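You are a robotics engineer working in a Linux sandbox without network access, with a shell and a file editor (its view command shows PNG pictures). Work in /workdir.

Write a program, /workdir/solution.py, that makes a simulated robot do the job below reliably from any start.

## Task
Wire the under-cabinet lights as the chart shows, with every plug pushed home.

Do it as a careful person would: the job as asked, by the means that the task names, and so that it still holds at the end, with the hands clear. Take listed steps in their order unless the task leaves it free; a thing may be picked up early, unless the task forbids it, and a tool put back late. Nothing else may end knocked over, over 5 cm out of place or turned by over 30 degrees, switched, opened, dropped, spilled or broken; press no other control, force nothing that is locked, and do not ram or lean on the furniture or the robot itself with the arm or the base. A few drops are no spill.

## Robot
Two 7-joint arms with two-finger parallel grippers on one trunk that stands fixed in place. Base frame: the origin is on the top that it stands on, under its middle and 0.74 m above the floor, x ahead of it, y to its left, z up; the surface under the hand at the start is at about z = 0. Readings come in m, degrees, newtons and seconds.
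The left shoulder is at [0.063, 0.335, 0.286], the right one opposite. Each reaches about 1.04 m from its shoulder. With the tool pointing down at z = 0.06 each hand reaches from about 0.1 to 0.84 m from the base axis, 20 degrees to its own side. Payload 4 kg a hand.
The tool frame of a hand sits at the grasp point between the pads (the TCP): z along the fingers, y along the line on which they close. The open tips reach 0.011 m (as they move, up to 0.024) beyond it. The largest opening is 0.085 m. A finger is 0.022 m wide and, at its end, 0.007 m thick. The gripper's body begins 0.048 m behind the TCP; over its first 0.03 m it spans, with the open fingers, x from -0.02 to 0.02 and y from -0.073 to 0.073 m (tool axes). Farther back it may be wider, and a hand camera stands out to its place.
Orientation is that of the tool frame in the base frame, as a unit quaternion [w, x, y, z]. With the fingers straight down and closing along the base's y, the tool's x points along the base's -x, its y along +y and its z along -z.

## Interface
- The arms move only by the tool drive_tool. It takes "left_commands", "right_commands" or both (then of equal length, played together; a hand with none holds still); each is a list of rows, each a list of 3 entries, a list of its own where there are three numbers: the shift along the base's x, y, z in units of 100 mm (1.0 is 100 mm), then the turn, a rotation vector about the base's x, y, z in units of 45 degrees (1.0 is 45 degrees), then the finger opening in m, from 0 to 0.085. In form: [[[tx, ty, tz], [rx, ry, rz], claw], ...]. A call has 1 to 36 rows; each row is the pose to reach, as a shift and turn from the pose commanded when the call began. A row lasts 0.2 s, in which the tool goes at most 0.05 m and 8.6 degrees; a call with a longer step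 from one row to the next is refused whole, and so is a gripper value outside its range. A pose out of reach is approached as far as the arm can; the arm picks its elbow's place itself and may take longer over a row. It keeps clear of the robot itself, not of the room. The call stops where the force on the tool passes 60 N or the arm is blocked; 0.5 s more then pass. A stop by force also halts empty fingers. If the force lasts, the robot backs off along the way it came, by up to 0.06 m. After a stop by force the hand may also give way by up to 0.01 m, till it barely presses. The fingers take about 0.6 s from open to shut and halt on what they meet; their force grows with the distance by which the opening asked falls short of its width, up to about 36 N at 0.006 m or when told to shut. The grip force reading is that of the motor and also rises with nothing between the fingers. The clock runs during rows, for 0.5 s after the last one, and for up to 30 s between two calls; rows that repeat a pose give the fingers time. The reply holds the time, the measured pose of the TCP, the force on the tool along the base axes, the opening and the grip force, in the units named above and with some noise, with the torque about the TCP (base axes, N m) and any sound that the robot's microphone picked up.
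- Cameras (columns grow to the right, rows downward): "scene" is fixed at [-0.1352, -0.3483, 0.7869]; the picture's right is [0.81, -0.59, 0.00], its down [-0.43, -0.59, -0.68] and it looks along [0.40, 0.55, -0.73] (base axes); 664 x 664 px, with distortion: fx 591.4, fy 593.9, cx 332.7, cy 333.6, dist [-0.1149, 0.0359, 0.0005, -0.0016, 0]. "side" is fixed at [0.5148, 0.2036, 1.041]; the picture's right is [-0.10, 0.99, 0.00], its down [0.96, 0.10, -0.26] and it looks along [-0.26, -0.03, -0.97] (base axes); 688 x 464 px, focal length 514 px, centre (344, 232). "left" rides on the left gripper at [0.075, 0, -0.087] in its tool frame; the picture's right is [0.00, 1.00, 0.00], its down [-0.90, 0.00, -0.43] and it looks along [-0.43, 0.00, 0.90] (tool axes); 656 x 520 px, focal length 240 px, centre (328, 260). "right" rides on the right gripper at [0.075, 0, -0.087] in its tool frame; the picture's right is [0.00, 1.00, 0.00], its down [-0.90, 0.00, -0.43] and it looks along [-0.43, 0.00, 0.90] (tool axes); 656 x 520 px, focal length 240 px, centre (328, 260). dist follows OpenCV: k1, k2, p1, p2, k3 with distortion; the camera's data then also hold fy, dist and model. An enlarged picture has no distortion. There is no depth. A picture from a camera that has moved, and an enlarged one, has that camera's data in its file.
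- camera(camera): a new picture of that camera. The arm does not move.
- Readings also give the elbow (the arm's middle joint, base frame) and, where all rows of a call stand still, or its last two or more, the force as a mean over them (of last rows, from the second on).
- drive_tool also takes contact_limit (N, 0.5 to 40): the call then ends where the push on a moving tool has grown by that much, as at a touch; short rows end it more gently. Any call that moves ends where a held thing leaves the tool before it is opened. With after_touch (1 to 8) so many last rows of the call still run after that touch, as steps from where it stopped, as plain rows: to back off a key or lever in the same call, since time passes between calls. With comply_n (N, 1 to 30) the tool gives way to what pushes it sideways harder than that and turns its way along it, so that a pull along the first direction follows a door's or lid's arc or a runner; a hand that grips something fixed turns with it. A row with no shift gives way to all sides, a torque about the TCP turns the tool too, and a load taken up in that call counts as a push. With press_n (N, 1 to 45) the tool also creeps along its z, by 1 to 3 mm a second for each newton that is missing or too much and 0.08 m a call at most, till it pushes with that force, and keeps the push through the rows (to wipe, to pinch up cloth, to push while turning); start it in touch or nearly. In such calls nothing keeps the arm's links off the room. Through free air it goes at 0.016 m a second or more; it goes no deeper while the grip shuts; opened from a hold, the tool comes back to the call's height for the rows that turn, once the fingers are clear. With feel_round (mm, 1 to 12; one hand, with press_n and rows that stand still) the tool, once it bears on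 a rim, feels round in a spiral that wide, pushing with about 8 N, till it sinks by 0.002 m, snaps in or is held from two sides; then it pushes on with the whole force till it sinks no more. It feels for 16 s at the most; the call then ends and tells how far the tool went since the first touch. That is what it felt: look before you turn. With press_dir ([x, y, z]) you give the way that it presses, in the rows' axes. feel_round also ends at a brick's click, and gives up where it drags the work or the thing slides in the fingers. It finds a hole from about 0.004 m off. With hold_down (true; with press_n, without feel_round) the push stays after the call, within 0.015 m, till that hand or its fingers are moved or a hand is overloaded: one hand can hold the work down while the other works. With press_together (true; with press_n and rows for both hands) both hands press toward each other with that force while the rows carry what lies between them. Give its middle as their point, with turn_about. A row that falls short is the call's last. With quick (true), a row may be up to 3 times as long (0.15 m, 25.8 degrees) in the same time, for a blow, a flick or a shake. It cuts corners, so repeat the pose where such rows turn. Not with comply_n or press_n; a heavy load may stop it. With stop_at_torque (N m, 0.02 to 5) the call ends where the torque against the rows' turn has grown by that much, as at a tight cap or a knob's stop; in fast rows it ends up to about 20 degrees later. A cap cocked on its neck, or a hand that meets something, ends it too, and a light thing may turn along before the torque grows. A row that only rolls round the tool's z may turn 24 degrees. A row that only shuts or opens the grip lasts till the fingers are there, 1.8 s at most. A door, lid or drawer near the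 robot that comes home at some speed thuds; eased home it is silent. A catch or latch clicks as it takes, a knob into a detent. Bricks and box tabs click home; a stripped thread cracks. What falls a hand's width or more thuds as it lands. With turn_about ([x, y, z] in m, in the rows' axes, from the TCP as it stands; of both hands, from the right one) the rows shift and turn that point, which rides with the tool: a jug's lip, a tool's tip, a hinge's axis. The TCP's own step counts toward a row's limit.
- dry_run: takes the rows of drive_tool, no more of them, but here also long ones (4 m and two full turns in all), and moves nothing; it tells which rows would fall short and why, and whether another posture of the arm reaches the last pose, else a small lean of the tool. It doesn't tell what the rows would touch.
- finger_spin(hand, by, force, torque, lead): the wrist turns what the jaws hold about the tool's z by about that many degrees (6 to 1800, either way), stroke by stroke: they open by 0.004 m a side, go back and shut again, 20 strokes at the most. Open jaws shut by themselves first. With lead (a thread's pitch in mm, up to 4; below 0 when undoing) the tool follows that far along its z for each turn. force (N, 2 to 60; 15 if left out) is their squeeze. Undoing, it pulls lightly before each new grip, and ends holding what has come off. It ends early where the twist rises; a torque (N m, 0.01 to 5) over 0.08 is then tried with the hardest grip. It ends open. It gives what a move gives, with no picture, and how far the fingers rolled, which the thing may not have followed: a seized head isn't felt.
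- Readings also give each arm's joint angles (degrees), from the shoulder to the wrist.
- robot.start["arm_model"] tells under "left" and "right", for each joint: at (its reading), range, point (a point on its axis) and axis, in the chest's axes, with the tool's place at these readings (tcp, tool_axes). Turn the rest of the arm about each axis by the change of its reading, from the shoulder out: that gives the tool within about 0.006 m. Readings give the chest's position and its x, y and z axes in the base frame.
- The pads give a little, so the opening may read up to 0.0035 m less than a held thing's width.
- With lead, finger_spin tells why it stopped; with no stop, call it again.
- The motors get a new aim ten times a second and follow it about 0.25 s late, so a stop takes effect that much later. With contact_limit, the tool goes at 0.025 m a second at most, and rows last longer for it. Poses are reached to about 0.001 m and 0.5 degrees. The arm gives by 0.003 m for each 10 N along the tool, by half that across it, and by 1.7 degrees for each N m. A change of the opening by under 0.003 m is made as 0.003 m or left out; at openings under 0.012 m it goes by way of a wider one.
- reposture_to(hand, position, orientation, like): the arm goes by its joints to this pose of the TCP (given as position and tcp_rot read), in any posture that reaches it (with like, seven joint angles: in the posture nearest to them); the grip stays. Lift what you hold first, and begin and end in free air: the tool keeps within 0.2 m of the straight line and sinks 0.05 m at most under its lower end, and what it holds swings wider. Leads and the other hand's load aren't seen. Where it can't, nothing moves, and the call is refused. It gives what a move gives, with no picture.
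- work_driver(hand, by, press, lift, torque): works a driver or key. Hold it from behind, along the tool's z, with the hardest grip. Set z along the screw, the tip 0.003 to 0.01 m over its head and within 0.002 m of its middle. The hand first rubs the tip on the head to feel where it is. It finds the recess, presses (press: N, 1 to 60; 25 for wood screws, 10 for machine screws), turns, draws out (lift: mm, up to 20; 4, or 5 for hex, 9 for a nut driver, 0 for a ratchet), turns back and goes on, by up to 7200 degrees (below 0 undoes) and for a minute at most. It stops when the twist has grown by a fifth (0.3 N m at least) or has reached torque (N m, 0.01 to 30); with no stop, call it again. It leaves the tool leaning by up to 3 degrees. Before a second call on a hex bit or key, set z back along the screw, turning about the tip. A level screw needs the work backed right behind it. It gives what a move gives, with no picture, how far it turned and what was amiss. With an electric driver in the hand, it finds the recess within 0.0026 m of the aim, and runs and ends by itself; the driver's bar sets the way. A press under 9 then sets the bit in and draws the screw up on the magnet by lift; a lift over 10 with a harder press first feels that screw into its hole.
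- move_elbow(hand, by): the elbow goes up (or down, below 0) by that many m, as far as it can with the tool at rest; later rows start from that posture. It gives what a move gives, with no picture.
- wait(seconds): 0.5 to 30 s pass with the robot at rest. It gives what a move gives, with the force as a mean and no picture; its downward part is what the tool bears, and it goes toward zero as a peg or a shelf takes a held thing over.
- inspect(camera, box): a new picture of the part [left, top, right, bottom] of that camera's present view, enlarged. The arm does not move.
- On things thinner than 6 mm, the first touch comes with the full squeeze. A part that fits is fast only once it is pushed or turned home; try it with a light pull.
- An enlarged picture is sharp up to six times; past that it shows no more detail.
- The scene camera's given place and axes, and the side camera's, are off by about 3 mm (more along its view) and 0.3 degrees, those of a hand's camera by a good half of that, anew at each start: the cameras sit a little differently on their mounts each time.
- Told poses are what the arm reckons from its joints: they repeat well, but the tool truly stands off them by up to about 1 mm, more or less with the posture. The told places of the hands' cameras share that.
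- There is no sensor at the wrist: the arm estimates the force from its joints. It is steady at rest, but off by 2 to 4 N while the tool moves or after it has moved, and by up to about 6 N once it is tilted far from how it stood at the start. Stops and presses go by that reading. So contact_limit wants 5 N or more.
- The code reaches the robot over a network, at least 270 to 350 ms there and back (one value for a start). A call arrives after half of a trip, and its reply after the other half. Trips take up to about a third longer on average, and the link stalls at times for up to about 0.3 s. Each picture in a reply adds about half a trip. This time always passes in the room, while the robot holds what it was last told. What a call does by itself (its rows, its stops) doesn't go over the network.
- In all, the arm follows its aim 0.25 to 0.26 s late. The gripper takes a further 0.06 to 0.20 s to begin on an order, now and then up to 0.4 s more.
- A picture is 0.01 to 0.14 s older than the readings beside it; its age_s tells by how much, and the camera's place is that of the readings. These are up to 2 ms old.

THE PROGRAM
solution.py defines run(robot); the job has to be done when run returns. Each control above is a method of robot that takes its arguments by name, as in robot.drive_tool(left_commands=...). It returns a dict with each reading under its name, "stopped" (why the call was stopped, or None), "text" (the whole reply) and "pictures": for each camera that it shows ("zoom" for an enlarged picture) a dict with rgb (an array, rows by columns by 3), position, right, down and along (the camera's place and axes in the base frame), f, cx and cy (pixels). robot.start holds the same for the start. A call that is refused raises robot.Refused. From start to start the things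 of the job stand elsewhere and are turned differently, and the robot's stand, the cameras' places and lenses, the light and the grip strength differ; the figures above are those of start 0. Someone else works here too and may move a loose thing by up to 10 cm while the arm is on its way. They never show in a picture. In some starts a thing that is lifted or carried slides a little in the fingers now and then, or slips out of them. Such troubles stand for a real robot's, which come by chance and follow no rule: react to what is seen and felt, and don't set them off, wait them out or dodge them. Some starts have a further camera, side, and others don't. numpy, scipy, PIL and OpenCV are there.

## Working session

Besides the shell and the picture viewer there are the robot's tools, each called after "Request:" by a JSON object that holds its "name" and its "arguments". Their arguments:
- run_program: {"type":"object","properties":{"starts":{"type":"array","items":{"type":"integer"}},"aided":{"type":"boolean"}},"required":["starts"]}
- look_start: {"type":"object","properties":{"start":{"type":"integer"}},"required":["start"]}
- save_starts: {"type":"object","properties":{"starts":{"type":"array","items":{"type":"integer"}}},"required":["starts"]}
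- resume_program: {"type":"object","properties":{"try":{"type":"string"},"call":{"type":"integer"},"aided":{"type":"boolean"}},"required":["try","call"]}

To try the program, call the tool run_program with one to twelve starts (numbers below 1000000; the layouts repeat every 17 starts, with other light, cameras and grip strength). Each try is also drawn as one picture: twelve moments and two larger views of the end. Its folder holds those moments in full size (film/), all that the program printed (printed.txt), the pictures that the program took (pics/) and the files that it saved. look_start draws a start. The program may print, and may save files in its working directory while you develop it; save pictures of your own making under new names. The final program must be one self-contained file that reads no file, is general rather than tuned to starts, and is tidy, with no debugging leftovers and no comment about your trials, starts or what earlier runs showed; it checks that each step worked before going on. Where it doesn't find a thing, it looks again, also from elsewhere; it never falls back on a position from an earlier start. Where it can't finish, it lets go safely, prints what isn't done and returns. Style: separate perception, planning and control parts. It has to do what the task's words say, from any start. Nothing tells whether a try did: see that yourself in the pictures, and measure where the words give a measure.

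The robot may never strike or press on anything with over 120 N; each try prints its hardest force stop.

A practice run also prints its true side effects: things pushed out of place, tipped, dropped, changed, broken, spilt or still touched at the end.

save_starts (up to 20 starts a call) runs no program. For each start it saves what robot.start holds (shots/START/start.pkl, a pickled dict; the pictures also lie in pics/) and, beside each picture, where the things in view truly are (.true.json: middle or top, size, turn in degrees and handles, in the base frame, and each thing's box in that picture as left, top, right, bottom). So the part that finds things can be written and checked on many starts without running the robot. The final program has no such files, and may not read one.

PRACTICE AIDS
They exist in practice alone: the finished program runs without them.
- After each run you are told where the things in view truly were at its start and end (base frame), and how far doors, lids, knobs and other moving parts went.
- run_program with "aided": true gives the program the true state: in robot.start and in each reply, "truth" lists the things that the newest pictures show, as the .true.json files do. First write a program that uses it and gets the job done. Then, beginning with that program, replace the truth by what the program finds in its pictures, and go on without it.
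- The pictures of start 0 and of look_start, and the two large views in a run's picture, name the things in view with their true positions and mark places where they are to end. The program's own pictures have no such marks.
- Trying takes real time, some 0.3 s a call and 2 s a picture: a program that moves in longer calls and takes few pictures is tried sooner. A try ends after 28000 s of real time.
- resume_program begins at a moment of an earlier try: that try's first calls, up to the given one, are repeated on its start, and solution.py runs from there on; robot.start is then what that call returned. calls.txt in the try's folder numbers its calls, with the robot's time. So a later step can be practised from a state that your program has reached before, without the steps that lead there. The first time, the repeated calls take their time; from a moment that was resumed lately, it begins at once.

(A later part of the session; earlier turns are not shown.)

```bash
cd /workdir; cat src/30_plug.py src/40_leads.py
```

```text
# =============================================================================
# Perception: the exact pose of one plug
# =============================================================================

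def box_corners(xs, ys, zs):
    return np.array(list(itertools.product(xs, ys, zs)))


def rings(*sections):
    angles = np.linspace(0, 2 * np.pi, 24, endpoint=False)
    return np.array([[x, r * np.cos(a), r * np.sin(a)] for x, r in sections for a in angles])


GLARE = 0.5  # pixels
PLUG_PARTS = {
    "body": box_corners((-BODY_LENGTH, 0.0), (-BODY_HALF, BODY_HALF), (-BODY_HALF, BODY_HALF)),
    "sleeve": rings((-BODY_LENGTH, SLEEVE_RADII[0]), (-PLUG_TAIL, SLEEVE_RADII[1])),
    "pin": rings((0.0, PIN_RADIUS), (0.0065, PIN_RADIUS), (0.008, 0.0023), (0.0093, 0.0014), (PIN_LENGTH, 0.0002)),
}


def depth_inside(hull, pixels):
    """How far pixels lie within a convex outline (below zero outside it)."""
    sides = unit(np.roll(hull, -1, axis=0) - hull)
    inward = np.column_stack([-sides[:, 1], sides[:, 0]])
    return np.min(pixels @ inward.T - np.sum(hull * inward, axis=1), axis=1)


def hull_order(pixels):
    return cv2.convexHull(pixels.astype(np.float32), returnPoints=False).ravel()


def plug_outline(view, pose, hidden_by):
    """Points (plug axes) on a plug's outline, their outward normals, and which are the pin's."""
    scale = view.focal[0] / view.camera.local(pose.origin)[2]
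    hulls, samples = {}, {}
    for name, corners in PLUG_PARTS.items():
        pixels = view.project(pose.point(corners))
        order = hull_order(pixels)
        hulls[name] = pixels[order]
        ring = np.append(order, order[0])
        sides = np.diff(pixels[ring], axis=0)
        run = np.append(0, np.cumsum(np.linalg.norm(sides, axis=1)))
        at = np.arange(0.5, run[-1], 0.0006 * scale)
        side = np.searchsorted(run, at) - 1
        share = ((at - run[side]) / (run[side + 1] - run[side]))[:, None]
        points = corners[ring[side]] * (1 - share) + corners[ring[side + 1]] * share
        samples[name] = points, unit(sides[side])[:, ::-1] * [1, -1]
    blockers = [pixels[hull_order(pixels)] for pixels in map(view.project, hidden_by)]
    kept = []
    for name, (points, normals) in samples.items():
        pixels = view.project(pose.point(points))
        free = view.shows(pixels, 2.0)
        for hull in [hull for other, hull in hulls.items() if other != name] + blockers:
            free &= depth_inside(hull, pixels) < -0.0004 * scale
        if name == "sleeve":
            free &= (points[:, 0] > -PLUG_TAIL + 0.0003) | (np.abs(points[:, 1]) > CORD_RADIUS)
        kept.append((points[free], normals[free], np.full(free.sum(), name == "pin")))
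    return [np.concatenate(column) for column in zip(*kept)]


class EdgeImage:
    """Tells how strongly a picture changes from plug to background across an outline."""

    def __init__(self, view, colour, near):
        self.view = view
        self.scale = view.focal[0] / view.camera.local(near)[2]
        blur = max(0.7, 0.00012 * self.scale)
        shades = cv2.GaussianBlur(view.rgb.astype(np.float32), (0, 0), blur) / np.float32(np.percentile(view.rgb[::8, ::8], 70) + 20)
        self.sign = 1.0 if colour == "black" else -1.0
        self.channel = 2 if colour == "black" else 0
        self.slopes = [cv2.Sobel(shades, cv2.CV_32F, dx, 1 - dx, scale=np.hypot(blur, 1.0) / 8) for dx in (1, 0)]

    def strength(self, pixels, normals, on_pin):
        """Pixels come as rows, one row for each outline point."""
        x, y = np.moveaxis(np.clip(pixels, -99, 9999).astype(np.float32), -1, 0)
        slope_x, slope_y = (cv2.remap(slope, x, y, cv2.INTER_LINEAR) for slope in self.slopes)
        across = slope_x * normals[:, None, :1] + slope_y * normals[:, None, 1:]
        along = slope_y * normals[:, None, :1] - slope_x * normals[:, None, 1:]
        painted = self.sign * across[..., self.channel] - 0.5 * np.abs(along[..., self.channel])
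        metal = np.abs(across).max(axis=-1) - 0.5 * np.abs(along).max(axis=-1)
        return np.maximum(np.where(on_pin[:, None], metal, painted), 0)


@dataclass
class PlugFit:
    pose: Frame
    body_match: float
    end_match: float

    @property
    def match(self):
        return (self.body_match + self.end_match) / 2


def fit_plug(edges, guess, expected, spread, searches, hidden_by=()):
    """Fits the plug's outline to the picture's edges, starting from guess.

    `spread` is how far the pose may be from `expected` (metres and radians, plug axes).
    Glare widens or narrows the outline all round, so that is fitted along with the pose.
    """
    view, scale = edges.view, edges.scale
    tolerance = max(0.6, 0.00015 * scale)
    middle = Frame(np.array([-BODY_LENGTH / 2, 0.0, 0.0]), np.eye(3))
    anchor, to_front = expected @ middle, middle.inverse()
    offset = anchor.inverse() @ guess @ middle
    values = np.append(np.concatenate([offset.origin, Rotation.from_matrix(offset.axes).as_rotvec()]) / spread, 0.0)

    def pose_of(values):
        return anchor.nudged(values[:6] * spread) @ to_front

    for search in searches:
        points, normals, on_pin = plug_outline(view, pose_of(values), hidden_by)
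        if len(points) < 12:
            return PlugFit(guess, 0.0, 0.0)
        pixels = view.project(pose_of(values).point(points))
        steps = np.linspace(-1, 1, 81) * max(search * scale, 2.5)
        strength = edges.strength(pixels[:, None] + normals[:, None] * steps[:, None], normals, on_pin)
        peaks = (strength == ndimage.maximum_filter1d(strength, 5, axis=1)) & (np.abs(steps) < steps[-1])
        favoured = np.minimum(strength, 0.1 + 0.2 * strength) * peaks * (1 - 0.6 * (steps / steps[-1]) ** 2)
        best = favoured.argmax(axis=1)
        found = (strength * peaks)[np.arange(len(best)), best] > np.where(on_pin, 0.015, 0.03)
        targets = np.sum(pixels * normals, axis=1) + steps[best]

        def misses(values):
            glare = values[6] * GLARE * ~on_pin
            return np.sum(view.project(pose_of(values).point(points)) * normals, axis=1) + glare - targets

        values = robust_fit(lambda values: 0.5 * misses(values)[found] / tolerance, values,
                            soft=max(0.5, 0.125 * steps[-1] / tolerance), rounds=4)
    matched = found & (np.abs(misses(values)) < 2.5 * tolerance)
    on_body = (points[:, 0] >= -BODY_LENGTH - 1e-6) & ~on_pin
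    return PlugFit(pose_of(values), matched[on_body].sum() / max(on_body.sum(), 1),
                   matched[~on_body].sum() / max((~on_body).sum(), 1))


def fit_lying_plug(edges, guess):
    """The pose of a plug on the table, where it may rest on a cord."""
    spread = np.array([0.01, 0.01, 0.0006, 0.05, 0.05, 0.3])
    return fit_plug(edges, guess, guess, spread, (0.004, 0.003, 0.002, 0.001, 0.0005))


def finger_blocks(tool, width):
    """The corners of both fingertips, with a margin."""
    xs, zs = (-FINGER_HALF_WIDTH, FINGER_HALF_WIDTH), (-0.03, FINGER_REACH)
    return [tool.point(box_corners(xs, (side * width / 2, side * 0.03), zs)) for side in (-1, 1)]


def fit_held_plug(view, colour, tool, expected):
    """The pose of the plug between the fingers, where it may have slid or swivelled, or None."""
    edges, hidden_by = EdgeImage(view, colour, expected.origin), finger_blocks(tool, 2 * BODY_HALF)
    searches = (0.003, 0.002, 0.001, 0.0005)
    best = fit_plug(edges, expected, expected, np.array([0.003, 0.0007, 0.001, 0.01, 0.04, 0.01]), searches, hidden_by)
    if min(best.body_match, best.end_match) < 0.7:
        spread = np.array([0.006, 0.0007, 0.003, 0.01, 0.2, 0.01])
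        for slide, pitch in itertools.product((0.0, 0.005, -0.005, 0.01, -0.01), (0, 15, -15)):
            guess = expected @ frame([slide - BODY_LENGTH / 2, 0, 0], pitch=pitch) @ frame([BODY_LENGTH / 2, 0, 0])
            fit = fit_plug(edges, guess, expected, spread, searches, hidden_by)
            best = fit if fit.match > max(best.match + 0.05, 0.68) else best
    return best.pose if best.match > 0.55 else None


def seated_gap(view, colour, seat):
    """How far the plug in a socket stands out from its seat, or None where no plug shows clearly."""
    edges = EdgeImage(view, colour, seat.origin)
    over_board = [seat.point(box_corners((BOARD_FRONT, 0.02), (-0.02, 0.02), (-0.008, 0.008)))]
    spread, searches = np.array([0.004, 0.0015, 0.0005, 0.3, 0.03, 0.03]), (0.003, 0.002, 0.001, 0.0005)
    guesses = [seat @ frame([-gap, 0.0, 0.0]) for gap in (0.0, 0.003, 0.006)]
    fit = max((fit_plug(edges, guess, guess, spread, searches, over_board) for guess in guesses),
              key=lambda fit: fit.match)
    return -seat.local(fit.pose.origin)[0] if fit.match > 0.7 else None


# =============================================================================
# Perception: the leads on the table
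# =============================================================================

COLOURS = ("black", "white")


@dataclass(eq=False)
class Plug:
    """A plug, loose or in a socket. `doubts` tells how much speaks against each other plug as its mate."""
    colour: str
    pose: Frame
    socket: str = None
    mate: "Plug" = None
    cord: np.ndarray = None
    doubts: dict = field(default_factory=dict)
    mishaps: int = 0

    @property
    def middle(self):
        return self.pose.point([-BODY_LENGTH / 2, 0.0, 0.0])

    @property
    def tail(self):
        return self.pose.point([-PLUG_TAIL, 0.0, 0.0])

    @property
    def certainty(self):
        return min((doubt for other, doubt in self.doubts.items() if other is not self.mate), default=np.inf)

    def lies_like(self, other):
        return np.linalg.norm(self.middle - other.middle) < 0.014 and angle_between(self.pose, other.pose) < 35


def patch(xs, ys, z, step=0.001):
    """A grid of points on a level rectangle."""
    columns, rows = (int(round((high - low) / step)) + 1 for low, high in (xs, ys))
    return plane_grid(np.array([xs[0], ys[0], z]), np.array([step, 0, 0]), np.array([0, step, 0]), columns, rows)


class TableMap:
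    """The table before the board as seen from one place: how white and how black each cell is."""
    CELL, HEIGHT = 0.001, 0.004

    def __init__(self, views, board, pillars, centre=(-0.21, 0.0), reach=(0.24, 0.66)):
        self.views, self.board = views, board
        self.low = np.array(centre[:2]) - reach
        columns, rows = np.ceil(np.array(reach) / self.CELL).astype(int) * 2
        self.grid = plane_grid(board.point([*self.low, self.HEIGHT]), board.axes[:, 0] * self.CELL,
                               board.axes[:, 1] * self.CELL, columns, rows)
        self.seen = np.zeros((rows, columns), bool)
        self.layers = {colour: np.zeros((rows, columns), np.float32) for colour in COLOURS}
        for view in views:
            self._paint(view, pillars)

    def _paint(self, view, pillars):
        colours, seen = view.sample(self.grid)
        local = view.camera.local(self.grid)
        seen &= local[..., 1] < FINGERS_IN_VIEW * local[..., 2]
        seen &= self.board.local(self.grid)[..., 0] < BOARD_FRONT - 0.002
        sight = self.grid[..., :2] - view.camera.origin[:2]
        for centre, radius in pillars:
            offset = centre - view.camera.origin[:2]
            share = np.clip(sight @ offset / np.maximum(np.sum(sight ** 2, axis=-1), 1e-9), 0, 1)
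            seen &= np.linalg.norm(sight * share[..., None] - offset, axis=-1) > radius
        if seen.sum() < 100:
            return
        table = np.median(colours[seen], axis=0)
        shade = colours / table
        tint = (shade[..., 0] - shade[..., 2]) / (shade[..., 0] + shade[..., 2] + 0.1)
        neutral = max((table[2] - table[0]) / (table[2] + table[0]), 0.1)
        whiteness = np.clip((shade[..., 0] - 1.08) / 0.4, 0, 1) * np.clip(2.5 * tint / neutral - 0.3, 0, 1)
        self.layers["white"][seen] = whiteness[seen]
        self.layers["black"][seen] = np.clip((0.68 - shade[..., 2]) / 0.25, 0, 1)[seen]
        self.seen |= seen

    def cells(self, points):
        """Where points in space show in the map (column, row), parallax included."""
        eye = self.views[0].camera.origin
        flat = eye + (points - eye) * (self.HEIGHT - eye[2]) / (points[..., 2:] - eye[2])
        return (self.board.local(flat)[..., :2] - self.low) / self.CELL

    def points(self, cells, height):
        """The points at that height which show in these cells."""
        eye = self.views[0].camera.origin
        cells = np.asarray(cells, float)
        flat = self.board.point(np.concatenate([self.low + cells * self.CELL,
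                                                np.full_like(cells[..., :1], self.HEIGHT)], axis=-1))
        return eye + (flat - eye) * (height - eye[2]) / (self.HEIGHT - eye[2])

    def read(self, layer, cells, outside=0.0):
        return ndimage.map_coordinates(layer, np.moveaxis(cells, -1, 0)[::-1], order=1, cval=outside)

    def at(self, layer, points, outside=0.0):
        return self.read(layer, self.cells(points), outside)

    def view_of(self, point):
        """The picture that has this point farthest from its borders."""
        return max(self.views, key=lambda view: np.min(view.size / 2 - np.abs(view.project(point) - view.size / 2)))

    def cover(self, plug):
        """Which cells that plug hides, with a small margin."""
        cover, half = np.zeros(self.seen.shape, np.uint8), BODY_HALF + 0.002
        corners = box_corners((-BODY_LENGTH - 0.002, 0.002), (-half, half), (-BODY_HALF, BODY_HALF))
        cv2.fillConvexPoly(cover, cv2.convexHull(np.int32(np.round(self.cells(plug.pose.point(corners))))), 1)
        ends = self.cells(plug.pose.point([[PIN_LENGTH - 0.002, 0, 0], [0.002 - PLUG_TAIL, 0, 0]]))
        return cv2.polylines(cover, [np.int32(np.round(ends))], False, 1, 11)

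    def clutter(self, plug=None, cord=None):
        """Which cells hold something other than that plug and that cord."""
        taken = (np.maximum(self.layers["white"], self.layers["black"]) > 0.7).astype(np.uint8)
        if plug is not None:
            taken[self.cover(plug) > 0] = 0
        if cord is not None:
            cv2.polylines(taken, [np.int32(np.round(self.cells(cord)))], False, 0, 9)
        return cv2.morphologyEx(taken, cv2.MORPH_OPEN, np.ones((2, 2), np.uint8)).astype(np.float32)


def plug_patterns(cell):
    """For each heading: a pattern that answers to a whole plug, and one that covers its body."""
    half = int(0.032 / cell)
    row, column = np.mgrid[-2 * half - 0.5:2 * half + 1, -2 * half - 0.5:2 * half + 1] * cell / 2
    zones = [((-0.012, 0.012), (0.0, 0.005), 1.0), ((-0.012, 0.012), (0.011, 0.015), -0.4),
             ((-0.028, -0.014), (0.0, 0.0025), 0.3), ((-0.027, -0.019), (0.007, 0.011), -0.2),
             ((0.026, 0.031), (0.0, 0.004), -0.2), ((0.018, 0.023), (0.005, 0.009), -0.2)]
    for heading in np.arange(0.0, 360.0, 10.0):
        cos, sin = np.cos(np.radians(heading)), np.sin(np.radians(heading))
        x, y = column * cos + row * sin, np.abs(row * cos - column * sin)
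        masks = [((x > xs[0]) & (x < xs[1]) & (y >= ys[0]) & (y < ys[1])).astype(np.float32) for xs, ys, _ in zones]
        masks = [cv2.resize(mask, None, fx=0.5, fy=0.5, interpolation=cv2.INTER_AREA) for mask in masks]
        yield heading, sum(mask * (zone[2] / mask.sum()) for mask, zone in zip(masks, zones)), masks[0] / masks[0].sum()


def plug_merit(table, colour, fit):
    """How well a fit explains the picture: its outline, a cord at its tail, and a bare pin at its front."""
    def shade(layer, xs, half=0.001):
        return table.at(table.layers[layer], fit.pose.point(patch(xs, (-half, half), 0.0))).max(axis=0).mean()

    merit = fit.body_match + fit.end_match + shade(colour, (-0.042, -0.029), 0.002)
    if colour == "black":
        return merit + 0.5 * shade("white", (0.004, 0.008)) - 0.5 * shade("black", (0.005, 0.009), 0.0)
    return merit + 0.5 - 0.7 * shade("white", (0.013, 0.018), 0.002)


def find_loose_plugs(table, colour, seated=()):
    """All plugs of that colour that lie in the map, the clearest first."""
    layer = cv2.resize(table.layers[colour], None, fx=0.5, fy=0.5, interpolation=cv2.INTER_AREA)
    score, headings = np.zeros_like(layer), np.zeros_like(layer)
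    for heading, whole, body in plug_patterns(2 * table.CELL):
        answer = cv2.filter2D(layer, -1, whole, borderType=cv2.BORDER_CONSTANT)
        answer *= cv2.filter2D(layer, -1, body, borderType=cv2.BORDER_CONSTANT) > 0.55
        headings[answer > score] = heading
        score = np.maximum(score, answer)
    rows, columns = np.nonzero((score == ndimage.maximum_filter(score, 5)) & (score > 0.5))
    rated = []
    for index in np.argsort(-score[rows, columns])[:16]:
        row, column = rows[index], columns[index]
        middle = table.points(2 * np.array([column, row]) + 0.5, BODY_HALF)
        edges = EdgeImage(table.view_of(middle), colour, middle)
        for flip in (0, 180):
            guess = frame(middle, table.board.heading + headings[row, column] + flip) @ frame([BODY_LENGTH / 2, 0, 0])
            fit = fit_lying_plug(edges, guess)
            if fit.body_match > 0.45:
                rated.append((plug_merit(table, colour, fit), Plug(colour, fit.pose)))
    plugs = []
    for merit, plug in sorted(rated, key=lambda entry: -entry[0]):
        if merit > 2.0 and not any(overlap(table, plug, other) for other in [*plugs, *seated]):
            plugs.append(plug)
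    return plugs


def overlap(table, plug, other):
    """Whether the bodies of two plugs show in the same place."""
    spine = patch((-BODY_LENGTH + 0.004, -0.004), (0.0, 0.0), 0.0, 0.002)[0]
    first, second = table.cells(plug.pose.point(spine)), table.cells(other.pose.point(spine))
    return np.linalg.norm(first[:, None] - second, axis=-1).min() * table.CELL < 0.006


class CordTracer:
    """Follows a cord from a plug through the map, keeping all smooth ways open at crossings."""
    STEP, BEAM, HOPELESS = 4.0, 500, 120.0
    BENDS = np.radians([0, 4, -4, 8, -8, 13, -13, 19, -19, 27, -27, 36, -36])

    def __init__(self, table, colour):
        self.table = table
        own = table.layers[colour]
        other = table.layers["white" if colour == "black" else "black"]
        likeness = np.clip(cv2.GaussianBlur(own, (0, 0), 1.0) / 0.85, 0, 1)
        covered = cv2.dilate(other, np.ones((3, 3), np.uint8))
        self.toll = np.where(table.seen, 4.0 * (1 - likeness) ** 2 * (1 - 0.85 * covered), 0.5).astype(np.float32)

    def _exit(self, plug):
        """Where and which way the cord leaves a plug in the map, and how much longer its droop makes it look."""
        tail, middle = self.table.cells(plug.tail), self.table.cells(plug.middle)
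        foot = self.table.cells(plug.tail * [1, 1, 0] + CORD_RADIUS * UP)
        droop = np.dot(foot - tail, unit(tail - middle)) * self.table.CELL - (plug.tail[2] - CORD_RADIUS) ** 2 / 0.11
        return tail, np.arctan2(*(tail - middle)[::-1]), droop

    def trace(self, plug, others):
        """(cost, the cord's points) for each other plug that the cord may end at, and under None for no end."""
        tail, angle, droop = self._exit(plug)
        places = tail + np.linspace(-2, 2, 5)[:, None] * [-np.sin(angle), np.cos(angle)]
        angles, bends, costs = np.full(5, angle), np.zeros(5), np.zeros(5)
        history, endings = [(places, np.arange(5))], {}
        exits = [self._exit(other) for other in others]
        stride = self.STEP * self.table.CELL
        for count in range(1, int((CORD_LENGTH + 0.05) / stride)):
            parents = np.repeat(np.arange(len(places)), len(self.BENDS))
            new_bends = np.tile(self.BENDS, len(places))
            angles = angles[parents] + new_bends
            strides = self.STEP * np.column_stack([np.cos(angles), np.sin(angles)])
            places = places[parents] + strides
            tolls = self.table.read(self.toll, np.stack([places, places - strides / 2]), 0.5).mean(axis=0)
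            costs = costs[parents] + tolls + (new_bends / 0.3) ** 2 + ((new_bends - bends[parents]) / 0.3) ** 2
            order = np.argsort(costs)
            keys = np.round(np.column_stack([places / 1.5, angles % (2 * np.pi) / 0.14])[order]) @ [1e7, 1e3, 1]
            keep = order[np.sort(np.unique(keys, return_index=True)[1])[:self.BEAM]]
            places, angles, bends, costs = places[keep], angles[keep], new_bends[keep], costs[keep]
            history.append((places, parents[keep]))
            if count * stride < CORD_LENGTH:
                endings[None] = (costs.min(), count, costs.argmin())
            for other, (end, end_angle, end_droop) in zip(others, exits):
                spread = 0.008 if plug.socket or other.socket else 0.005
                misfit = ((count * stride - droop - end_droop - CORD_LENGTH) / spread) ** 2
                totals = (costs + min(misfit, 12 + 0.1 * misfit, 50) + np.sum((places - end) ** 2, axis=1) / 4
                          + 10 * (1 + np.cos(angles - end_angle)))
                if totals.min() < endings.get(other, (self.HOPELESS,))[0]:
                    endings[other] = (totals.min(), count, totals.argmin())
        return {other: (cost, self._walk_back(history, count, index)) for other, (cost, count, index) in endings.items()}

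    def _walk_back(self, history, count, index):
        cells = []
        for places, parents in history[count::-1]:
            cells.append(places[index])
            index = parents[index]
        return self.table.points(np.array(cells[::-1]), CORD_RADIUS)


def pairings(plugs):
    """All ways to pair these plugs off; a plug paired with None has its mate out of sight."""
    if not plugs:
        yield []
        return
    for mate in [None, *plugs[1:]]:
        for rest in pairings([plug for plug in plugs[1:] if plug is not mate]):
            yield [(plugs[0], mate), *rest]


def pair_off(table, plugs, earlier, expected):
    """Gives each plug its mate and cord, from the cords in the map and from what was known earlier.

    `earlier` maps a plug to its earlier self; `expected` is how many plugs there must be.
    """
    tracer = CordTracer(table, plugs[0].colour)
    traces = {plug: tracer.trace(plug, [other for other in plugs if other is not plug]) for plug in plugs}
    known = {plug: earlier[plug].doubts for plug in plugs if plug in earlier}
    still_there = set(earlier.values())

    def remembered(plug, mate):
        doubts = known.get(plug, {})
        if mate in earlier and earlier[mate] in doubts:
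            return doubts[earlier[mate]]
        return min((doubt for other, doubt in doubts.items() if other not in still_there), default=0.0)

    def cost(plug, mate):
        if mate is None:
            seen = min(traces[plug][None][0], 40) + (15 if len(plugs) != expected else 60)
        else:
            seen = min(traces[a].get(b, (tracer.HOPELESS,))[0] for a, b in ((plug, mate), (mate, plug)))
        return seen + 0.2 * min(remembered(plug, mate), 80)

    costs = {(plug, mate): cost(plug, mate) for plug in plugs for mate in [None, *plugs] if mate is not plug}
    totals = {}
    for pairing in pairings(plugs):
        pairs = pairing + [(mate, plug) for plug, mate in pairing if mate is not None]
        total = sum(costs[pair] for pair in pairs)
        for pair in pairs:
            totals[pair] = min(total, totals.get(pair, np.inf))
    best = min(totals.values())
    for plug in plugs:
        plug.doubts = {mate: total - best for (one, mate), total in totals.items() if one is plug}
        plug.mate = min(plug.doubts, key=plug.doubts.get)
        forward, backward = traces[plug].get(plug.mate), traces.get(plug.mate, {}).get(plug)
        plug.cord = forward[1] if forward else backward[1][::-1] if backward else traces[plug][None][1]


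def find_leads(table, colour, before, seated, expected):
    """The loose plugs of a colour, paired off among themselves and with the seated ones that lack a seated mate."""
    loose = find_loose_plugs(table, colour, seated)[:expected + 2]
    waiting = [plug for plug in seated if plug.colour == colour and not (plug.mate and plug.mate.socket)]
    earlier = {plug: plug for plug in waiting}
    for plug, old in itertools.product(loose, before):
        if old.colour == colour and plug.lies_like(old) and plug not in earlier and old not in earlier.values():
            earlier[plug], plug.mishaps = old, old.mishaps
    if loose or waiting:
        pair_off(table, loose + waiting, earlier, expected + len(waiting))
    return loose


def finger_room(table, plug):
    """How high the fingertips must stay to take a loose plug, or None where it is covered or hemmed in."""
    clutter = table.clutter(plug)
    bulky = cv2.morphologyEx(clutter, cv2.MORPH_OPEN, cv2.getStructuringElement(cv2.MORPH_ELLIPSE, (7, 7)))
    ground = frame(plug.pose.origin * [1, 1, 0], plug.pose.heading)

    def area(layer, xs, ys, z=TableMap.HEIGHT):
        return np.array([table.at(layer, ground.point(patch(xs, ys, z) * [1, side, 1])).sum() for side in (1, -1)])

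    other = table.layers["white" if plug.colour == "black" else "black"]
    if area(other, (-0.025, -0.003), (0.0, 0.004), 2 * BODY_HALF).sum() > 18:
        return None
    if area(bulky, (-0.027, -0.003), (0.008, 0.018)).max() > 10:
        return None
    if area(clutter, (-0.030, 0.003), (0.008, 0.012)).min() > 4:
        return None
    return HIGH_TIPS if area(clutter, (-0.029, -0.001), (0.008, 0.019)).max() > 3 else LOW_TIPS


def is_touched(table, plug):
    """Whether another cord seems to lie on a loose plug, or right against it."""
    rim = cv2.dilate(table.cover(plug), cv2.getStructuringElement(cv2.MORPH_ELLIPSE, (5, 5)))
    return np.sum(rim * table.clutter(plug, plug.cord[:6])) > 11


def find_cord(table, colour, point, heading):
    """The point of the cord that runs by near the given one, or None."""
    across = frame(point, heading)
    strip = patch((-0.003, 0.003), (-0.012, 0.012), 0.0)
    profile = ndimage.uniform_filter1d(table.at(table.layers[colour], across.point(strip)).mean(axis=1), 3)
    best = np.argmax(profile - 15 * np.abs(strip[:, 0, 1]))
    return across.point([0.0, strip[best, 0, 1], 0.0]) if profile[best] > 0.45 else None
```

```bash
cd /workdir; cat src/70_hand.py; cat dev/lint.py
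```

```text
# =============================================================================
# Control: one hand
# =============================================================================

LIGHT_PUSH, FIRM_PUSHES, CORD_PULL = 14, (24, 24, 32, 40, 45), 12  # newtons
ROCKING = (0.3, 0.6, 0.9, 1.2, 1.5, 1.5, 1.5, 1.2, 0.9, 0.6, 0.3, 0.0, 0.0)  # shares of a lean to take back


class Setback(Exception):
    """A step did not work out, and has to be planned anew from a fresh look."""


class Hand:
    """One arm with its gripper and camera."""
    ROWS_A_CALL = 21

    def __init__(self, robot, side, arm):
        self.robot, self.side, self.arm = robot, side, arm
        self.calibration = None
        self.readings = robot.start
        self.opening = FULLY_OPEN
        self.unseated_a_plug = False
        self.first_pose = self.pose
        self.wide_view = View.of(robot.start["pictures"][side])
        self.mount = self.pose.inverse() @ self.wide_view.camera

    @property
    def pose(self):
        w, x, y, z = self.readings[f"{self.side}_tcp_rot"]
        return Frame(np.array(self.readings[f"{self.side}_position"]), Rotation.from_quat([x, y, z, w]).as_matrix())

    @property
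    def force(self):
        return np.array(self.readings[f"{self.side}_force"])

    @property
    def width(self):
        return self.readings[f"{self.side}_gripper_width"]

    @property
    def joints(self):
        return self.readings[f"{self.side}_joint angles"]

    @property
    def twist(self):
        return self.arm.twist_sign * self.joints[6]

    @property
    def contorted(self):
        """Whether the shoulder has turned over, which leaves its joints little room."""
        return abs(self.joints[0] - self.arm.plain_joints(self.pose)[0]) > 85

    @property
    def holds_plug(self):
        return self.opening == 0 and abs(self.width - 2 * BODY_HALF + 0.0005) < 0.0022

    @property
    def holds_cord(self):
        return self.opening == 0 and 0.0007 < self.width < 0.0045

    @property
    def board(self):
        return self.calibration.board

    @property
    def heard_snap(self):
        return self._heard("snap")

    def _heard(self, sound):
        return any(line.startswith("heard") and sound in line for line in self.readings["text"].splitlines())

    def _drive(self, base, poses, **options):
        rows = [[((pose.origin - base.origin) / 0.1).tolist(),
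                 (Rotation.from_matrix(pose.axes @ base.axes.T).as_rotvec(degrees=True) / 45).tolist(),
                 self.opening] for pose in poses]
        self.readings = self.robot.drive_tool(**{f"{self.side}_commands": rows}, **options)
        self.unseated_a_plug |= self._heard("pop")
        return not self.readings["stopped"] and "out of reach" not in self.readings["text"]

    def follow(self, path, **options):
        """Drives through these poses, and tells whether it came to the last."""
        base = self.pose
        poses = [pose for start, end in zip([base, *path], path) for pose in interpolate(start, end, 0.045, 0.0, 8.3)]
        for first in range(0, len(poses), self.ROWS_A_CALL):
            part = poses[first:first + self.ROWS_A_CALL]
            if not self._drive(base, part, **options):
                return False
            base = part[-1]
        return True

    def move(self, goal, step=0.02, **options):
        """Goes straight to the goal and comes to rest there."""
        return self.follow(approach(self.pose, goal, step), **options)

    def stay(self, rows, **options):
        return self._drive(self.pose, [self.pose] * rows, **options)

    def ease_off(self, way):
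        """Takes back a push along that way."""
        for _ in range(3):
            if -np.dot(self.force, way) > 6:
                self.stay(6, press_n=3, press_dir=way.tolist())

    def set_opening(self, opening):
        self.opening = opening
        self.stay(3)

    def recover(self):
        """Brings the arm to an easy pose near by, and into a plain posture."""
        rest = rest_pose(self.arm, self.pose)
        if not self.follow([*self.arm.route(self.pose, rest), rest]) or self.contorted:
            orientation = np.roll(Rotation.from_matrix(rest.axes).as_quat(), 1)
            with contextlib.suppress(self.robot.Refused):
                self.readings = self.robot.reposture_to(
                    hand=self.side, position=rest.origin.tolist(), orientation=orientation.tolist(),
                    like=self.arm.plain_joints(rest).tolist())

    def travel(self, goal, then=(), opening=None):
        """Goes through free air to the goal, with the wrist wound so that the poses in `then` can follow."""
        self.opening = self.opening if opening is None else opening
        for last_try in (False, False, True):
            cost, route = plan_route(self.arm, self.pose, self.twist, goal, then)
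            if np.isfinite(cost) and self.follow([*route, goal]) and (last_try or not self.contorted):
                return
            self.recover()
        raise Setback(f"the {self.side} hand found no way to {goal.origin.round(2)}")

    def park(self):
        self.travel(park_pose(self.arm, self.pose, self.twist), opening=FULLY_OPEN)

    def grip_at(self, pose):
        """Comes down round a plug with the fingers a little open, shuts them, and tells whether it has it."""
        self.opening = PLUG_OPENING
        arrived = self.move(backed(pose, 0.02), 0.01) and self.move(pose, contact_limit=9)
        if arrived and pose.local(self.pose.origin)[2] > -0.003:
            self.set_opening(0.0)
        return self.holds_plug

    def carry(self, path, **options):
        """Takes the held plug through these poses."""
        if not self.follow(path, **options) or not self.holds_plug:
            raise Setback("the plug did not arrive")

    def let_go(self):
        if self.opening < PLUG_OPENING:
            self.set_opening(PLUG_OPENING)
        if self.pose.origin[2] < TRANSIT_HEIGHT - 0.005:
            self.move(backed(self.pose, 0.045), 0.015)

    def picture(self, box=None):
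        """A view as the robot tells it, enlarged to the box if there is one."""
        if box is None:
            return View.of(self.robot.camera(camera=self.side)["pictures"][self.side])
        return View.of(self.robot.inspect(camera=self.side, box=[int(round(edge)) for edge in box])["pictures"]["zoom"])

    def picture_of(self, points, margin):
        """A view as the robot tells it, enlarged to these points and a margin round them."""
        wide = replace(self.wide_view, camera=self.pose @ self.mount)
        pixels = wide.project(np.array(points))
        border = margin * wide.focal / wide.camera.local(np.array(points))[:, 2].min()
        low, high = pixels.min(axis=0) - border, pixels.max(axis=0) + border
        half = wide.size / 2 * np.clip(np.max((high - low) / wide.size), 1 / 5, 1)
        centre = np.clip((low + high) / 2, half, wide.size - half)
        return self.picture([*(centre - half), *(centre + half)])

    def look_at(self, points, margin):
        return self.calibration.corrected(self.picture_of(points, margin))

    def look_down(self):
        """Views that together show all that lies on the near side of the fingers."""
        (width, height), centre = self.wide_view.size, self.wide_view.centre
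        rows = centre[1] + FINGERS_IN_VIEW * self.wide_view.focal[1]
        columns = rows * width / height
        return [self.calibration.corrected(self.picture([left, 0, left + columns, rows]))
                for left in (0, width - columns)]

    def sight_sockets(self, told_view, names, search):
        """Adds the sockets in the view to the calibration, and gives their pixels."""
        view = self.calibration.corrected(told_view)
        pixels = {name: find_socket(view, self.board, name, search) for name in names}
        pixels = {name: pixel for name, pixel in pixels.items() if pixel is not None}
        for name, pixel in pixels.items():
            self.calibration.add(told_view, name, pixel)
        self.calibration.solve()
        return pixels

    def calibrate(self, board):
        """Sights sockets from several sides, and tells whether they are where the board should have them."""
        self.calibration = Calibration(board)
        for name, poses in calibration_poses(self.arm, board)[:2]:
            names = [name, *neighbours(name)]
            self.travel(poses[0], poses[1:], FULLY_OPEN)
            for pose in poses:
                self.move(pose, 0.04)
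                places = self.board.point([socket_place(name) for name in names])
                self.sight_sockets(self.picture_of(places, 0.016), names, 0.012)
            if self.calibration.solve() >= 4:
                return True
        return False


"""names that are used but never defined, and top-level things never used"""
import ast,builtins,symtable,sys,re
src=open('/workdir/solution.py').read(); tab=symtable.symtable(src,'s','exec'); top={s.get_name() for s in tab.get_symbols() if s.is_assigned() or s.is_imported() or s.is_namespace()}
def walk(t):
    for s in t.get_symbols():
        if s.is_global() and s.is_referenced() and s.get_name() not in top and not hasattr(builtins,s.get_name()): print('undefined',s.get_name(),'in',t.get_name())
        if t.get_type()=='function' and s.is_local() and not s.is_referenced() and s.get_name() not in('_','self','.0') and not any(s.get_name() in [x.get_name() for x in c.get_symbols()] for c in t.get_children()): print('unused local',s.get_name(),'in',t.get_name())
    for c in t.get_children(): walk(c)
walk(tab)
names=top|{n.name for n in ast.walk(ast.parse(src)) if isinstance(n,ast.FunctionDef)}
for n in sorted(names):
    if len(re.findall(r'\b'+n+r'\b',src))<2 and not n.startswith('__'): print('never used',n)
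print('long lines',[i+1 for i,l in enumerate(src.split('\n')) if len(l)>120])
```

```bash
cd /workdir; cat src/80_job.py
```

```text
# =============================================================================
# Control: plugging in and pulling
# =============================================================================

def look_closely(hand, point, reach):
    return TableMap([hand.look_at([point], reach)], hand.board, (), hand.board.local(point), (0.06, 0.06))


def take(hand, step, seated):
    """Grips the plug of a transfer or relay after a close look at it, and gives its pose in the tool's axes."""
    plug, path = step.plug, step.path(hand.arm, hand.board)
    hand.travel(path[0], path[1:], FULLY_OPEN)
    table = look_closely(hand, plug.middle, 0.045)
    found = next((other for other in find_loose_plugs(table, plug.colour, seated) if other.lies_like(plug)), None)
    if found is None:
        raise Setback("the plug is no longer there")
    plug.pose = found.pose
    clearance = finger_room(table, plug)
    if clearance is None:
        plug.mishaps += 1
        raise Setback("the plug is covered")
    if not hand.grip_at(step.grasp(clearance)):
        raise Setback("the fingers did not get the plug")
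    return hold_of(hand.pose, plug.pose)


def aim(hand, transfer, hold):
    """Looks at the held plug and its socket together, and gives the seat and the hold as they are."""
    expected = hand.pose @ hold
    told = hand.picture_of([transfer.seat(hand.board).origin, expected.point([-PLUG_TAIL, 0, 0])], 0.012)
    pixel = hand.sight_sockets(told, [transfer.socket], 0.005).get(transfer.socket)
    view, seat = hand.calibration.corrected(told), transfer.seat(hand.board)
    if pixel is not None:
        seat = Frame(nearest_on_ray(view, pixel, seat.origin), seat.axes)
    hold = hand.pose.inverse() @ (fit_held_plug(view, transfer.plug.colour, hand.pose, expected) or expected)
    if fingers_lead(hold) > -0.0005:
        raise Setback("the plug has slid too deep into the fingers")
    return seat, hold


def enter(hand, seat, hold):
    """Pushes lightly, feeling round if need be, and tells whether the pin is in the socket."""
    def gap():
        return -seat.local((hand.pose @ hold).origin)[0]

    way = seat.axes[:, 0]
    hand.follow([hand.pose.shifted(way * (gap() + 0.001))], contact_limit=7)
    if not hand.heard_snap and hand.holds_plug:
        hand.stay(10, press_n=LIGHT_PUSH, press_dir=way.tolist())
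    if gap() > PIN_LENGTH - 0.002 and not hand.heard_snap and hand.holds_plug:
        hand.stay(3, press_n=LIGHT_PUSH, press_dir=way.tolist(), feel_round=4)
    return hand.heard_snap or gap() < PIN_LENGTH - 0.002


def push_home(hand, seat, hold):
    """Pushes harder and harder till the plug snaps, lets go of it, and tells whether it did.

    A push drives the tool aside and makes it lean, and both bind the pin. So the pushes take turns
    at giving way sideways and at rocking the plug back through square.
    """
    way = seat.axes[:, 0]
    for force, rocking in itertools.product(FIRM_PUSHES, (False, True)):
        plug = hand.pose @ hold
        if hand.heard_snap or not hand.holds_plug or seat.local(plug.origin)[0] > 0.003:
            break
        if rocking:
            lean = np.clip(Rotation.from_matrix(plug.axes.T @ seat.axes).as_rotvec(), -0.06, 0.06)
            hand.follow([plug.nudged([0, 0, 0, *(share * lean)]) @ hold.inverse() for share in ROCKING],
                        press_n=force, press_dir=way.tolist())
        else:
            hand.stay(10, press_n=force, press_dir=way.tolist(), comply_n=3)
    snapped = hand.heard_snap
    hand.ease_off(way)
    hand.let_go()
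    return snapped


def plug_in(hand, transfer, hold):
    """Carries the held plug to its socket and pushes it in. Tells whether it snapped home there."""
    grasp = hand.pose
    try:
        offer = transfer.offer(hand.board, hold)
        hand.carry([*carry_path(hand.arm, grasp, offer), offer], contact_limit=CORD_PULL)
        for _ in range(3):
            seat, hold = aim(hand, transfer, hold)
            for gap in (PIN_LENGTH + 0.004, PIN_LENGTH + 0.003):
                hand.carry(approach(hand.pose, before_seat(seat, hold, gap)))
            if enter(hand, seat, hold):
                return push_home(hand, seat, hold)
            hand.ease_off(seat.axes[:, 0])
            hand.carry(approach(hand.pose, transfer.offer(hand.board, hold)))
        raise Setback("the pin did not find the socket")
    except Setback:
        if hand.holds_plug:
            hand.follow(carry_path(hand.arm, hand.pose, grasp.shifted(0.003 * UP)), contact_limit=CORD_PULL)
        raise


def push_again(hand, transfer):
    """Takes a plug that sticks halfway in its socket anew, and tells whether it snaps home now."""
    seat, hold = transfer.seat(hand.board), hold_of(transfer.grasp(), transfer.plug.pose)
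    grip = before_seat(seat, hold, PIN_LENGTH / 2)
    hand.travel(backed(grip, HOVER), [grip], PLUG_OPENING)
    if not hand.grip_at(grip):
        raise Setback("the plug is not in its socket")
    return push_home(hand, seat, hold)


def lay_over(hand, relay, seated):
    """Takes a plug and lays it down at the relay's goal, or where its cord holds it back."""
    take(hand, relay, seated)
    release = relay.release(hand.pose)
    if not hand.follow(carry_path(hand.arm, hand.pose, release), contact_limit=CORD_PULL):
        hand.follow([hand.pose.at_height(release.origin[2])], contact_limit=CORD_PULL)
    hand.let_go()


def pull(hand, tug):
    """Pinches a cord after a close look at it, drags it, and lays it down."""
    path = tug.path()
    hand.travel(path[0], path[1:], FULLY_OPEN)
    point = find_cord(look_closely(hand, tug.point, 0.04), tug.colour, tug.point, tug.heading)
    if point is None:
        raise Setback("the cord is no longer there")
    tug = replace(tug, point=point)
    hand.opening = tug.opening
    if hand.move(backed(tug.pinch(), 0.015), 0.012) and hand.move(tug.pinch(0.005), 0.01):
        hand.follow([hand.pose.shifted(-0.009 * UP)], contact_limit=6)
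        hand.move(hand.pose.shifted(0.001 * UP))
        hand.set_opening(0.0)
    if not hand.holds_cord:
        raise Setback("the fingers did not get the cord")
    lifted = hand.pose.shifted(0.016 * UP)
    there = lifted.shifted(tug.shift)
    hand.follow([lifted, there, there.shifted(-0.011 * UP)], contact_limit=CORD_PULL)
    hand.let_go()


# =============================================================================
# Control: the job
# =============================================================================

class Job:
    ROUNDS, STEPS_A_PLUG = 3, 14
    HOME_GAP = 0.0025
    LOOKS_ROUND = ((0.0, 0.0, 0.0), (-0.1, 0.0, 0.12), (-0.05, -0.15, 0.12), (-0.05, 0.1, 0.12))
    LOOKS_ASIDE = (0.0, -0.16, 0.16, -0.36, 0.36)

    def __init__(self, robot):
        self.robot = robot
        chest = Frame(np.array(robot.start["chest position"]), np.array(robot.start["chest axes"]).T)
        self.arms = {side: ArmModel(robot.start["arm_model"][side], chest) for side in ("left", "right")}
        self.hands = {side: Hand(robot, side, arm) for side, arm in self.arms.items()}
        self.pillars = [(chest.origin[:2], 0.11)] + [(arm.foot, 0.07) for arm in self.arms.values()]
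        self.board, self.working = None, None
        self.links, self.loose, self.standing_out = [], [], []
        self.seated, self.transfers = {}, {}

    def do(self):
        if self.locate_board() and self.study_chart():
            for _ in range(self.ROUNDS):
                for link in self.links:
                    while not self.is_wired(link) and self.seat_a_plug(link):
                        continue
                self.check_plugs()
                if all(map(self.is_wired, self.links)) and not self.standing_out:
                    return

    def is_wired(self, link):
        return all(end in self.seated for end in link.ends)

    def attempt(self, action, *arguments):
        """The result of an action, or None, with the hands free again, where it met a setback."""
        try:
            return action(*arguments)
        except (Setback, self.robot.Refused):
            for hand in self.hands.values():
                hand.let_go()
            return None

    def use(self, side):
        """Gives that hand, with the other one parked out of its way."""
        if side != self.working:
            for hand in self.hands.values():
                if hand.side != side:
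                    hand.park()
            self.working = side
        return self.hands[side]

    def look_from(self, place, pitch, leeway):
        """Brings a hand's camera to about that place (board axes), and gives the hand."""
        side, pose = plan_look(self.arms, self.working, self.board, place, pitch, leeway)
        hand = self.use(side)
        hand.travel(pose, opening=FULLY_OPEN)
        return hand

    def locate_board(self):
        """Finds the board and calibrates both hands on it, with new pictures from elsewhere if need be."""
        views = [View.of(picture) for picture in self.robot.start["pictures"].values()]
        for shift in self.LOOKS_ROUND:
            if any(shift):
                for hand in self.hands.values():
                    hand.follow(hand.arm.route(hand.pose, hand.first_pose.shifted(shift)))
                views = [hand.picture() for hand in self.hands.values()]
                views.append(View.of(self.robot.camera(camera="scene")["pictures"]["scene"]))
            board = find_board(views)
            if board is not None and self.attempt(self.settle_on, board):
                return True
        return False

    def settle_on(self, board):
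        self.board, self.working = board, None
        for arm in self.arms.values():
            arm.board = board
        for arm, other in itertools.permutations(self.arms.values()):
            arm.other_hand = park_place(other)
        return all(self.use(side).calibrate(board) for side in self.hands)

    def study_chart(self):
        for y, height in ((0.0, 0.28), (0.08, 0.24), (-0.08, 0.24), (0.2, 0.32), (-0.2, 0.32)):
            self.links = self.attempt(self.look_at_chart, y, height) or []
            if self.links:
                return True
        return False

    def look_at_chart(self, y, height):
        hand = self.look_from([0.03, y, height], 44, 0.05)
        corners = chart_face(hand.board).point(box_corners((-y - 0.33, -y + 0.33), (-0.16, 0.0), (0.0,)))
        return read_chart(hand.look_at(corners, 0.0), hand.board)

    def seat_a_plug(self, link):
        """Gets one more of the link's plugs into its socket, and tells whether it did."""
        empty, idle, pinched = set(link.ends) - set(self.seated), 0, []
        looks = itertools.cycle(link.place + aside for aside in self.LOOKS_ASIDE)
        look = next(looks)
        for tries in range(self.STEPS_A_PLUG):
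            table, step = self.attempt(self.survey, look), None
            if table is not None:
                options = next_plugs(link, self.links, self.loose, self.seated, table.board, bold=idle >= 2)
                step = plan_step(Situation(self.arms, self.working, table, list(self.seated), tries, pinched), options)
            if step is None:
                idle, look = idle + 1, next(looks)
            else:
                idle = 0
                self.attempt(self.carry_out, step, pinched)
            if any(hand.unseated_a_plug for hand in self.hands.values()):
                self.check_plugs()
            if empty & set(self.seated):
                return True
        return False

    def carry_out(self, step, pinched):
        if isinstance(step, Tug):
            pinched.append(step.point)
            pull(self.use(step.side), step)
            return
        step.plug.mishaps += 1
        if isinstance(step, Relay):
            lay_over(self.use(step.side), step, self.seated.values())
        else:
            self.connect(step)

    def survey(self, y):
        """Looks down on the table at that place along the board, and finds the leads there."""
        hand = self.look_from([-0.135, y, 0.30], 0, 0.12)
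        table = TableMap(hand.look_down(), hand.board, self.pillars)
        seated, before, self.loose = list(self.seated.values()), self.loose, []
        for colour in COLOURS:
            expected = sum(link.colour == colour and end not in self.seated for link in self.links for end in link.ends)
            if expected:
                self.loose += find_leads(table, colour, before, seated, expected)
        return table

    def connect(self, transfer):
        hand, plug, socket = self.use(transfer.side), transfer.plug, transfer.socket
        hold = take(hand, transfer, self.seated.values())
        if not self.attempt(plug_in, hand, transfer, hold):
            if self.is_empty(socket):
                raise Setback("the socket is still empty")
            self.attempt(self.push_again, transfer)
        plug.socket, plug.pose = socket, transfer.seat(hand.board)
        self.seated[socket], self.transfers[socket] = plug, transfer
        self.loose.remove(plug)

    def push_again(self, transfer):
        push_again(self.use(transfer.side), transfer)

    def is_empty(self, socket):
        hand = self.look_from([-0.03, SOCKETS[socket], 0.11], 30, 0.04)
        view = hand.look_at([hand.board.point(socket_place(socket))], 0.012)
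        return find_socket(view, hand.board, socket, 0.004) is not None

    def measure_gaps(self, sockets):
        """How far the plugs stand out of these neighbouring sockets, as seen from above."""
        hand = self.look_from([0.02, np.mean([SOCKETS[socket] for socket in sockets]), 0.11], 0, 0.04)
        seats = {socket: self.transfers[socket].seat(hand.board) for socket in sockets}
        view = hand.look_at([seat.point([-BODY_LENGTH, 0.0, 0.0]) for seat in seats.values()], 0.022)
        return {socket: seated_gap(view, self.seated[socket].colour, seat) for socket, seat in seats.items()}

    def check_plugs(self):
        """Looks whether every plug is still home, and sees to those that stand out or have come off."""
        self.standing_out = []
        for hand in self.hands.values():
            hand.unseated_a_plug = False
        for group in socket_groups(self.seated):
            for socket, gap in (self.attempt(self.measure_gaps, group) or dict.fromkeys(group)).items():
                if gap is not None and gap < self.HOME_GAP:
                    continue
                if self.attempt(self.is_empty, socket):
                    self.seated.pop(socket).socket = None
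                elif gap is not None:
                    self.standing_out.append(socket)
                    self.attempt(self.push_again, self.transfers[socket])

    def finish(self):
        """Takes the hands clear, and prints what isn't done."""
        for hand in self.hands.values():
            hand.let_go()
        if self.working is not None:
            self.attempt(self.hands[self.working].park)
        if not self.links:
            print("Not done: nothing is wired, since the board was not found or the chart could not be read.")
        for link in self.links:
            if not self.is_wired(link):
                print(f"Not done: the {link}.")
        for socket in self.standing_out:
            print(f"Not done for certain: the plug in {socket} still stood out at the last look.")


def run(robot):
    job = Job(robot)
    try:
        job.do()
    finally:
        job.finish()
```

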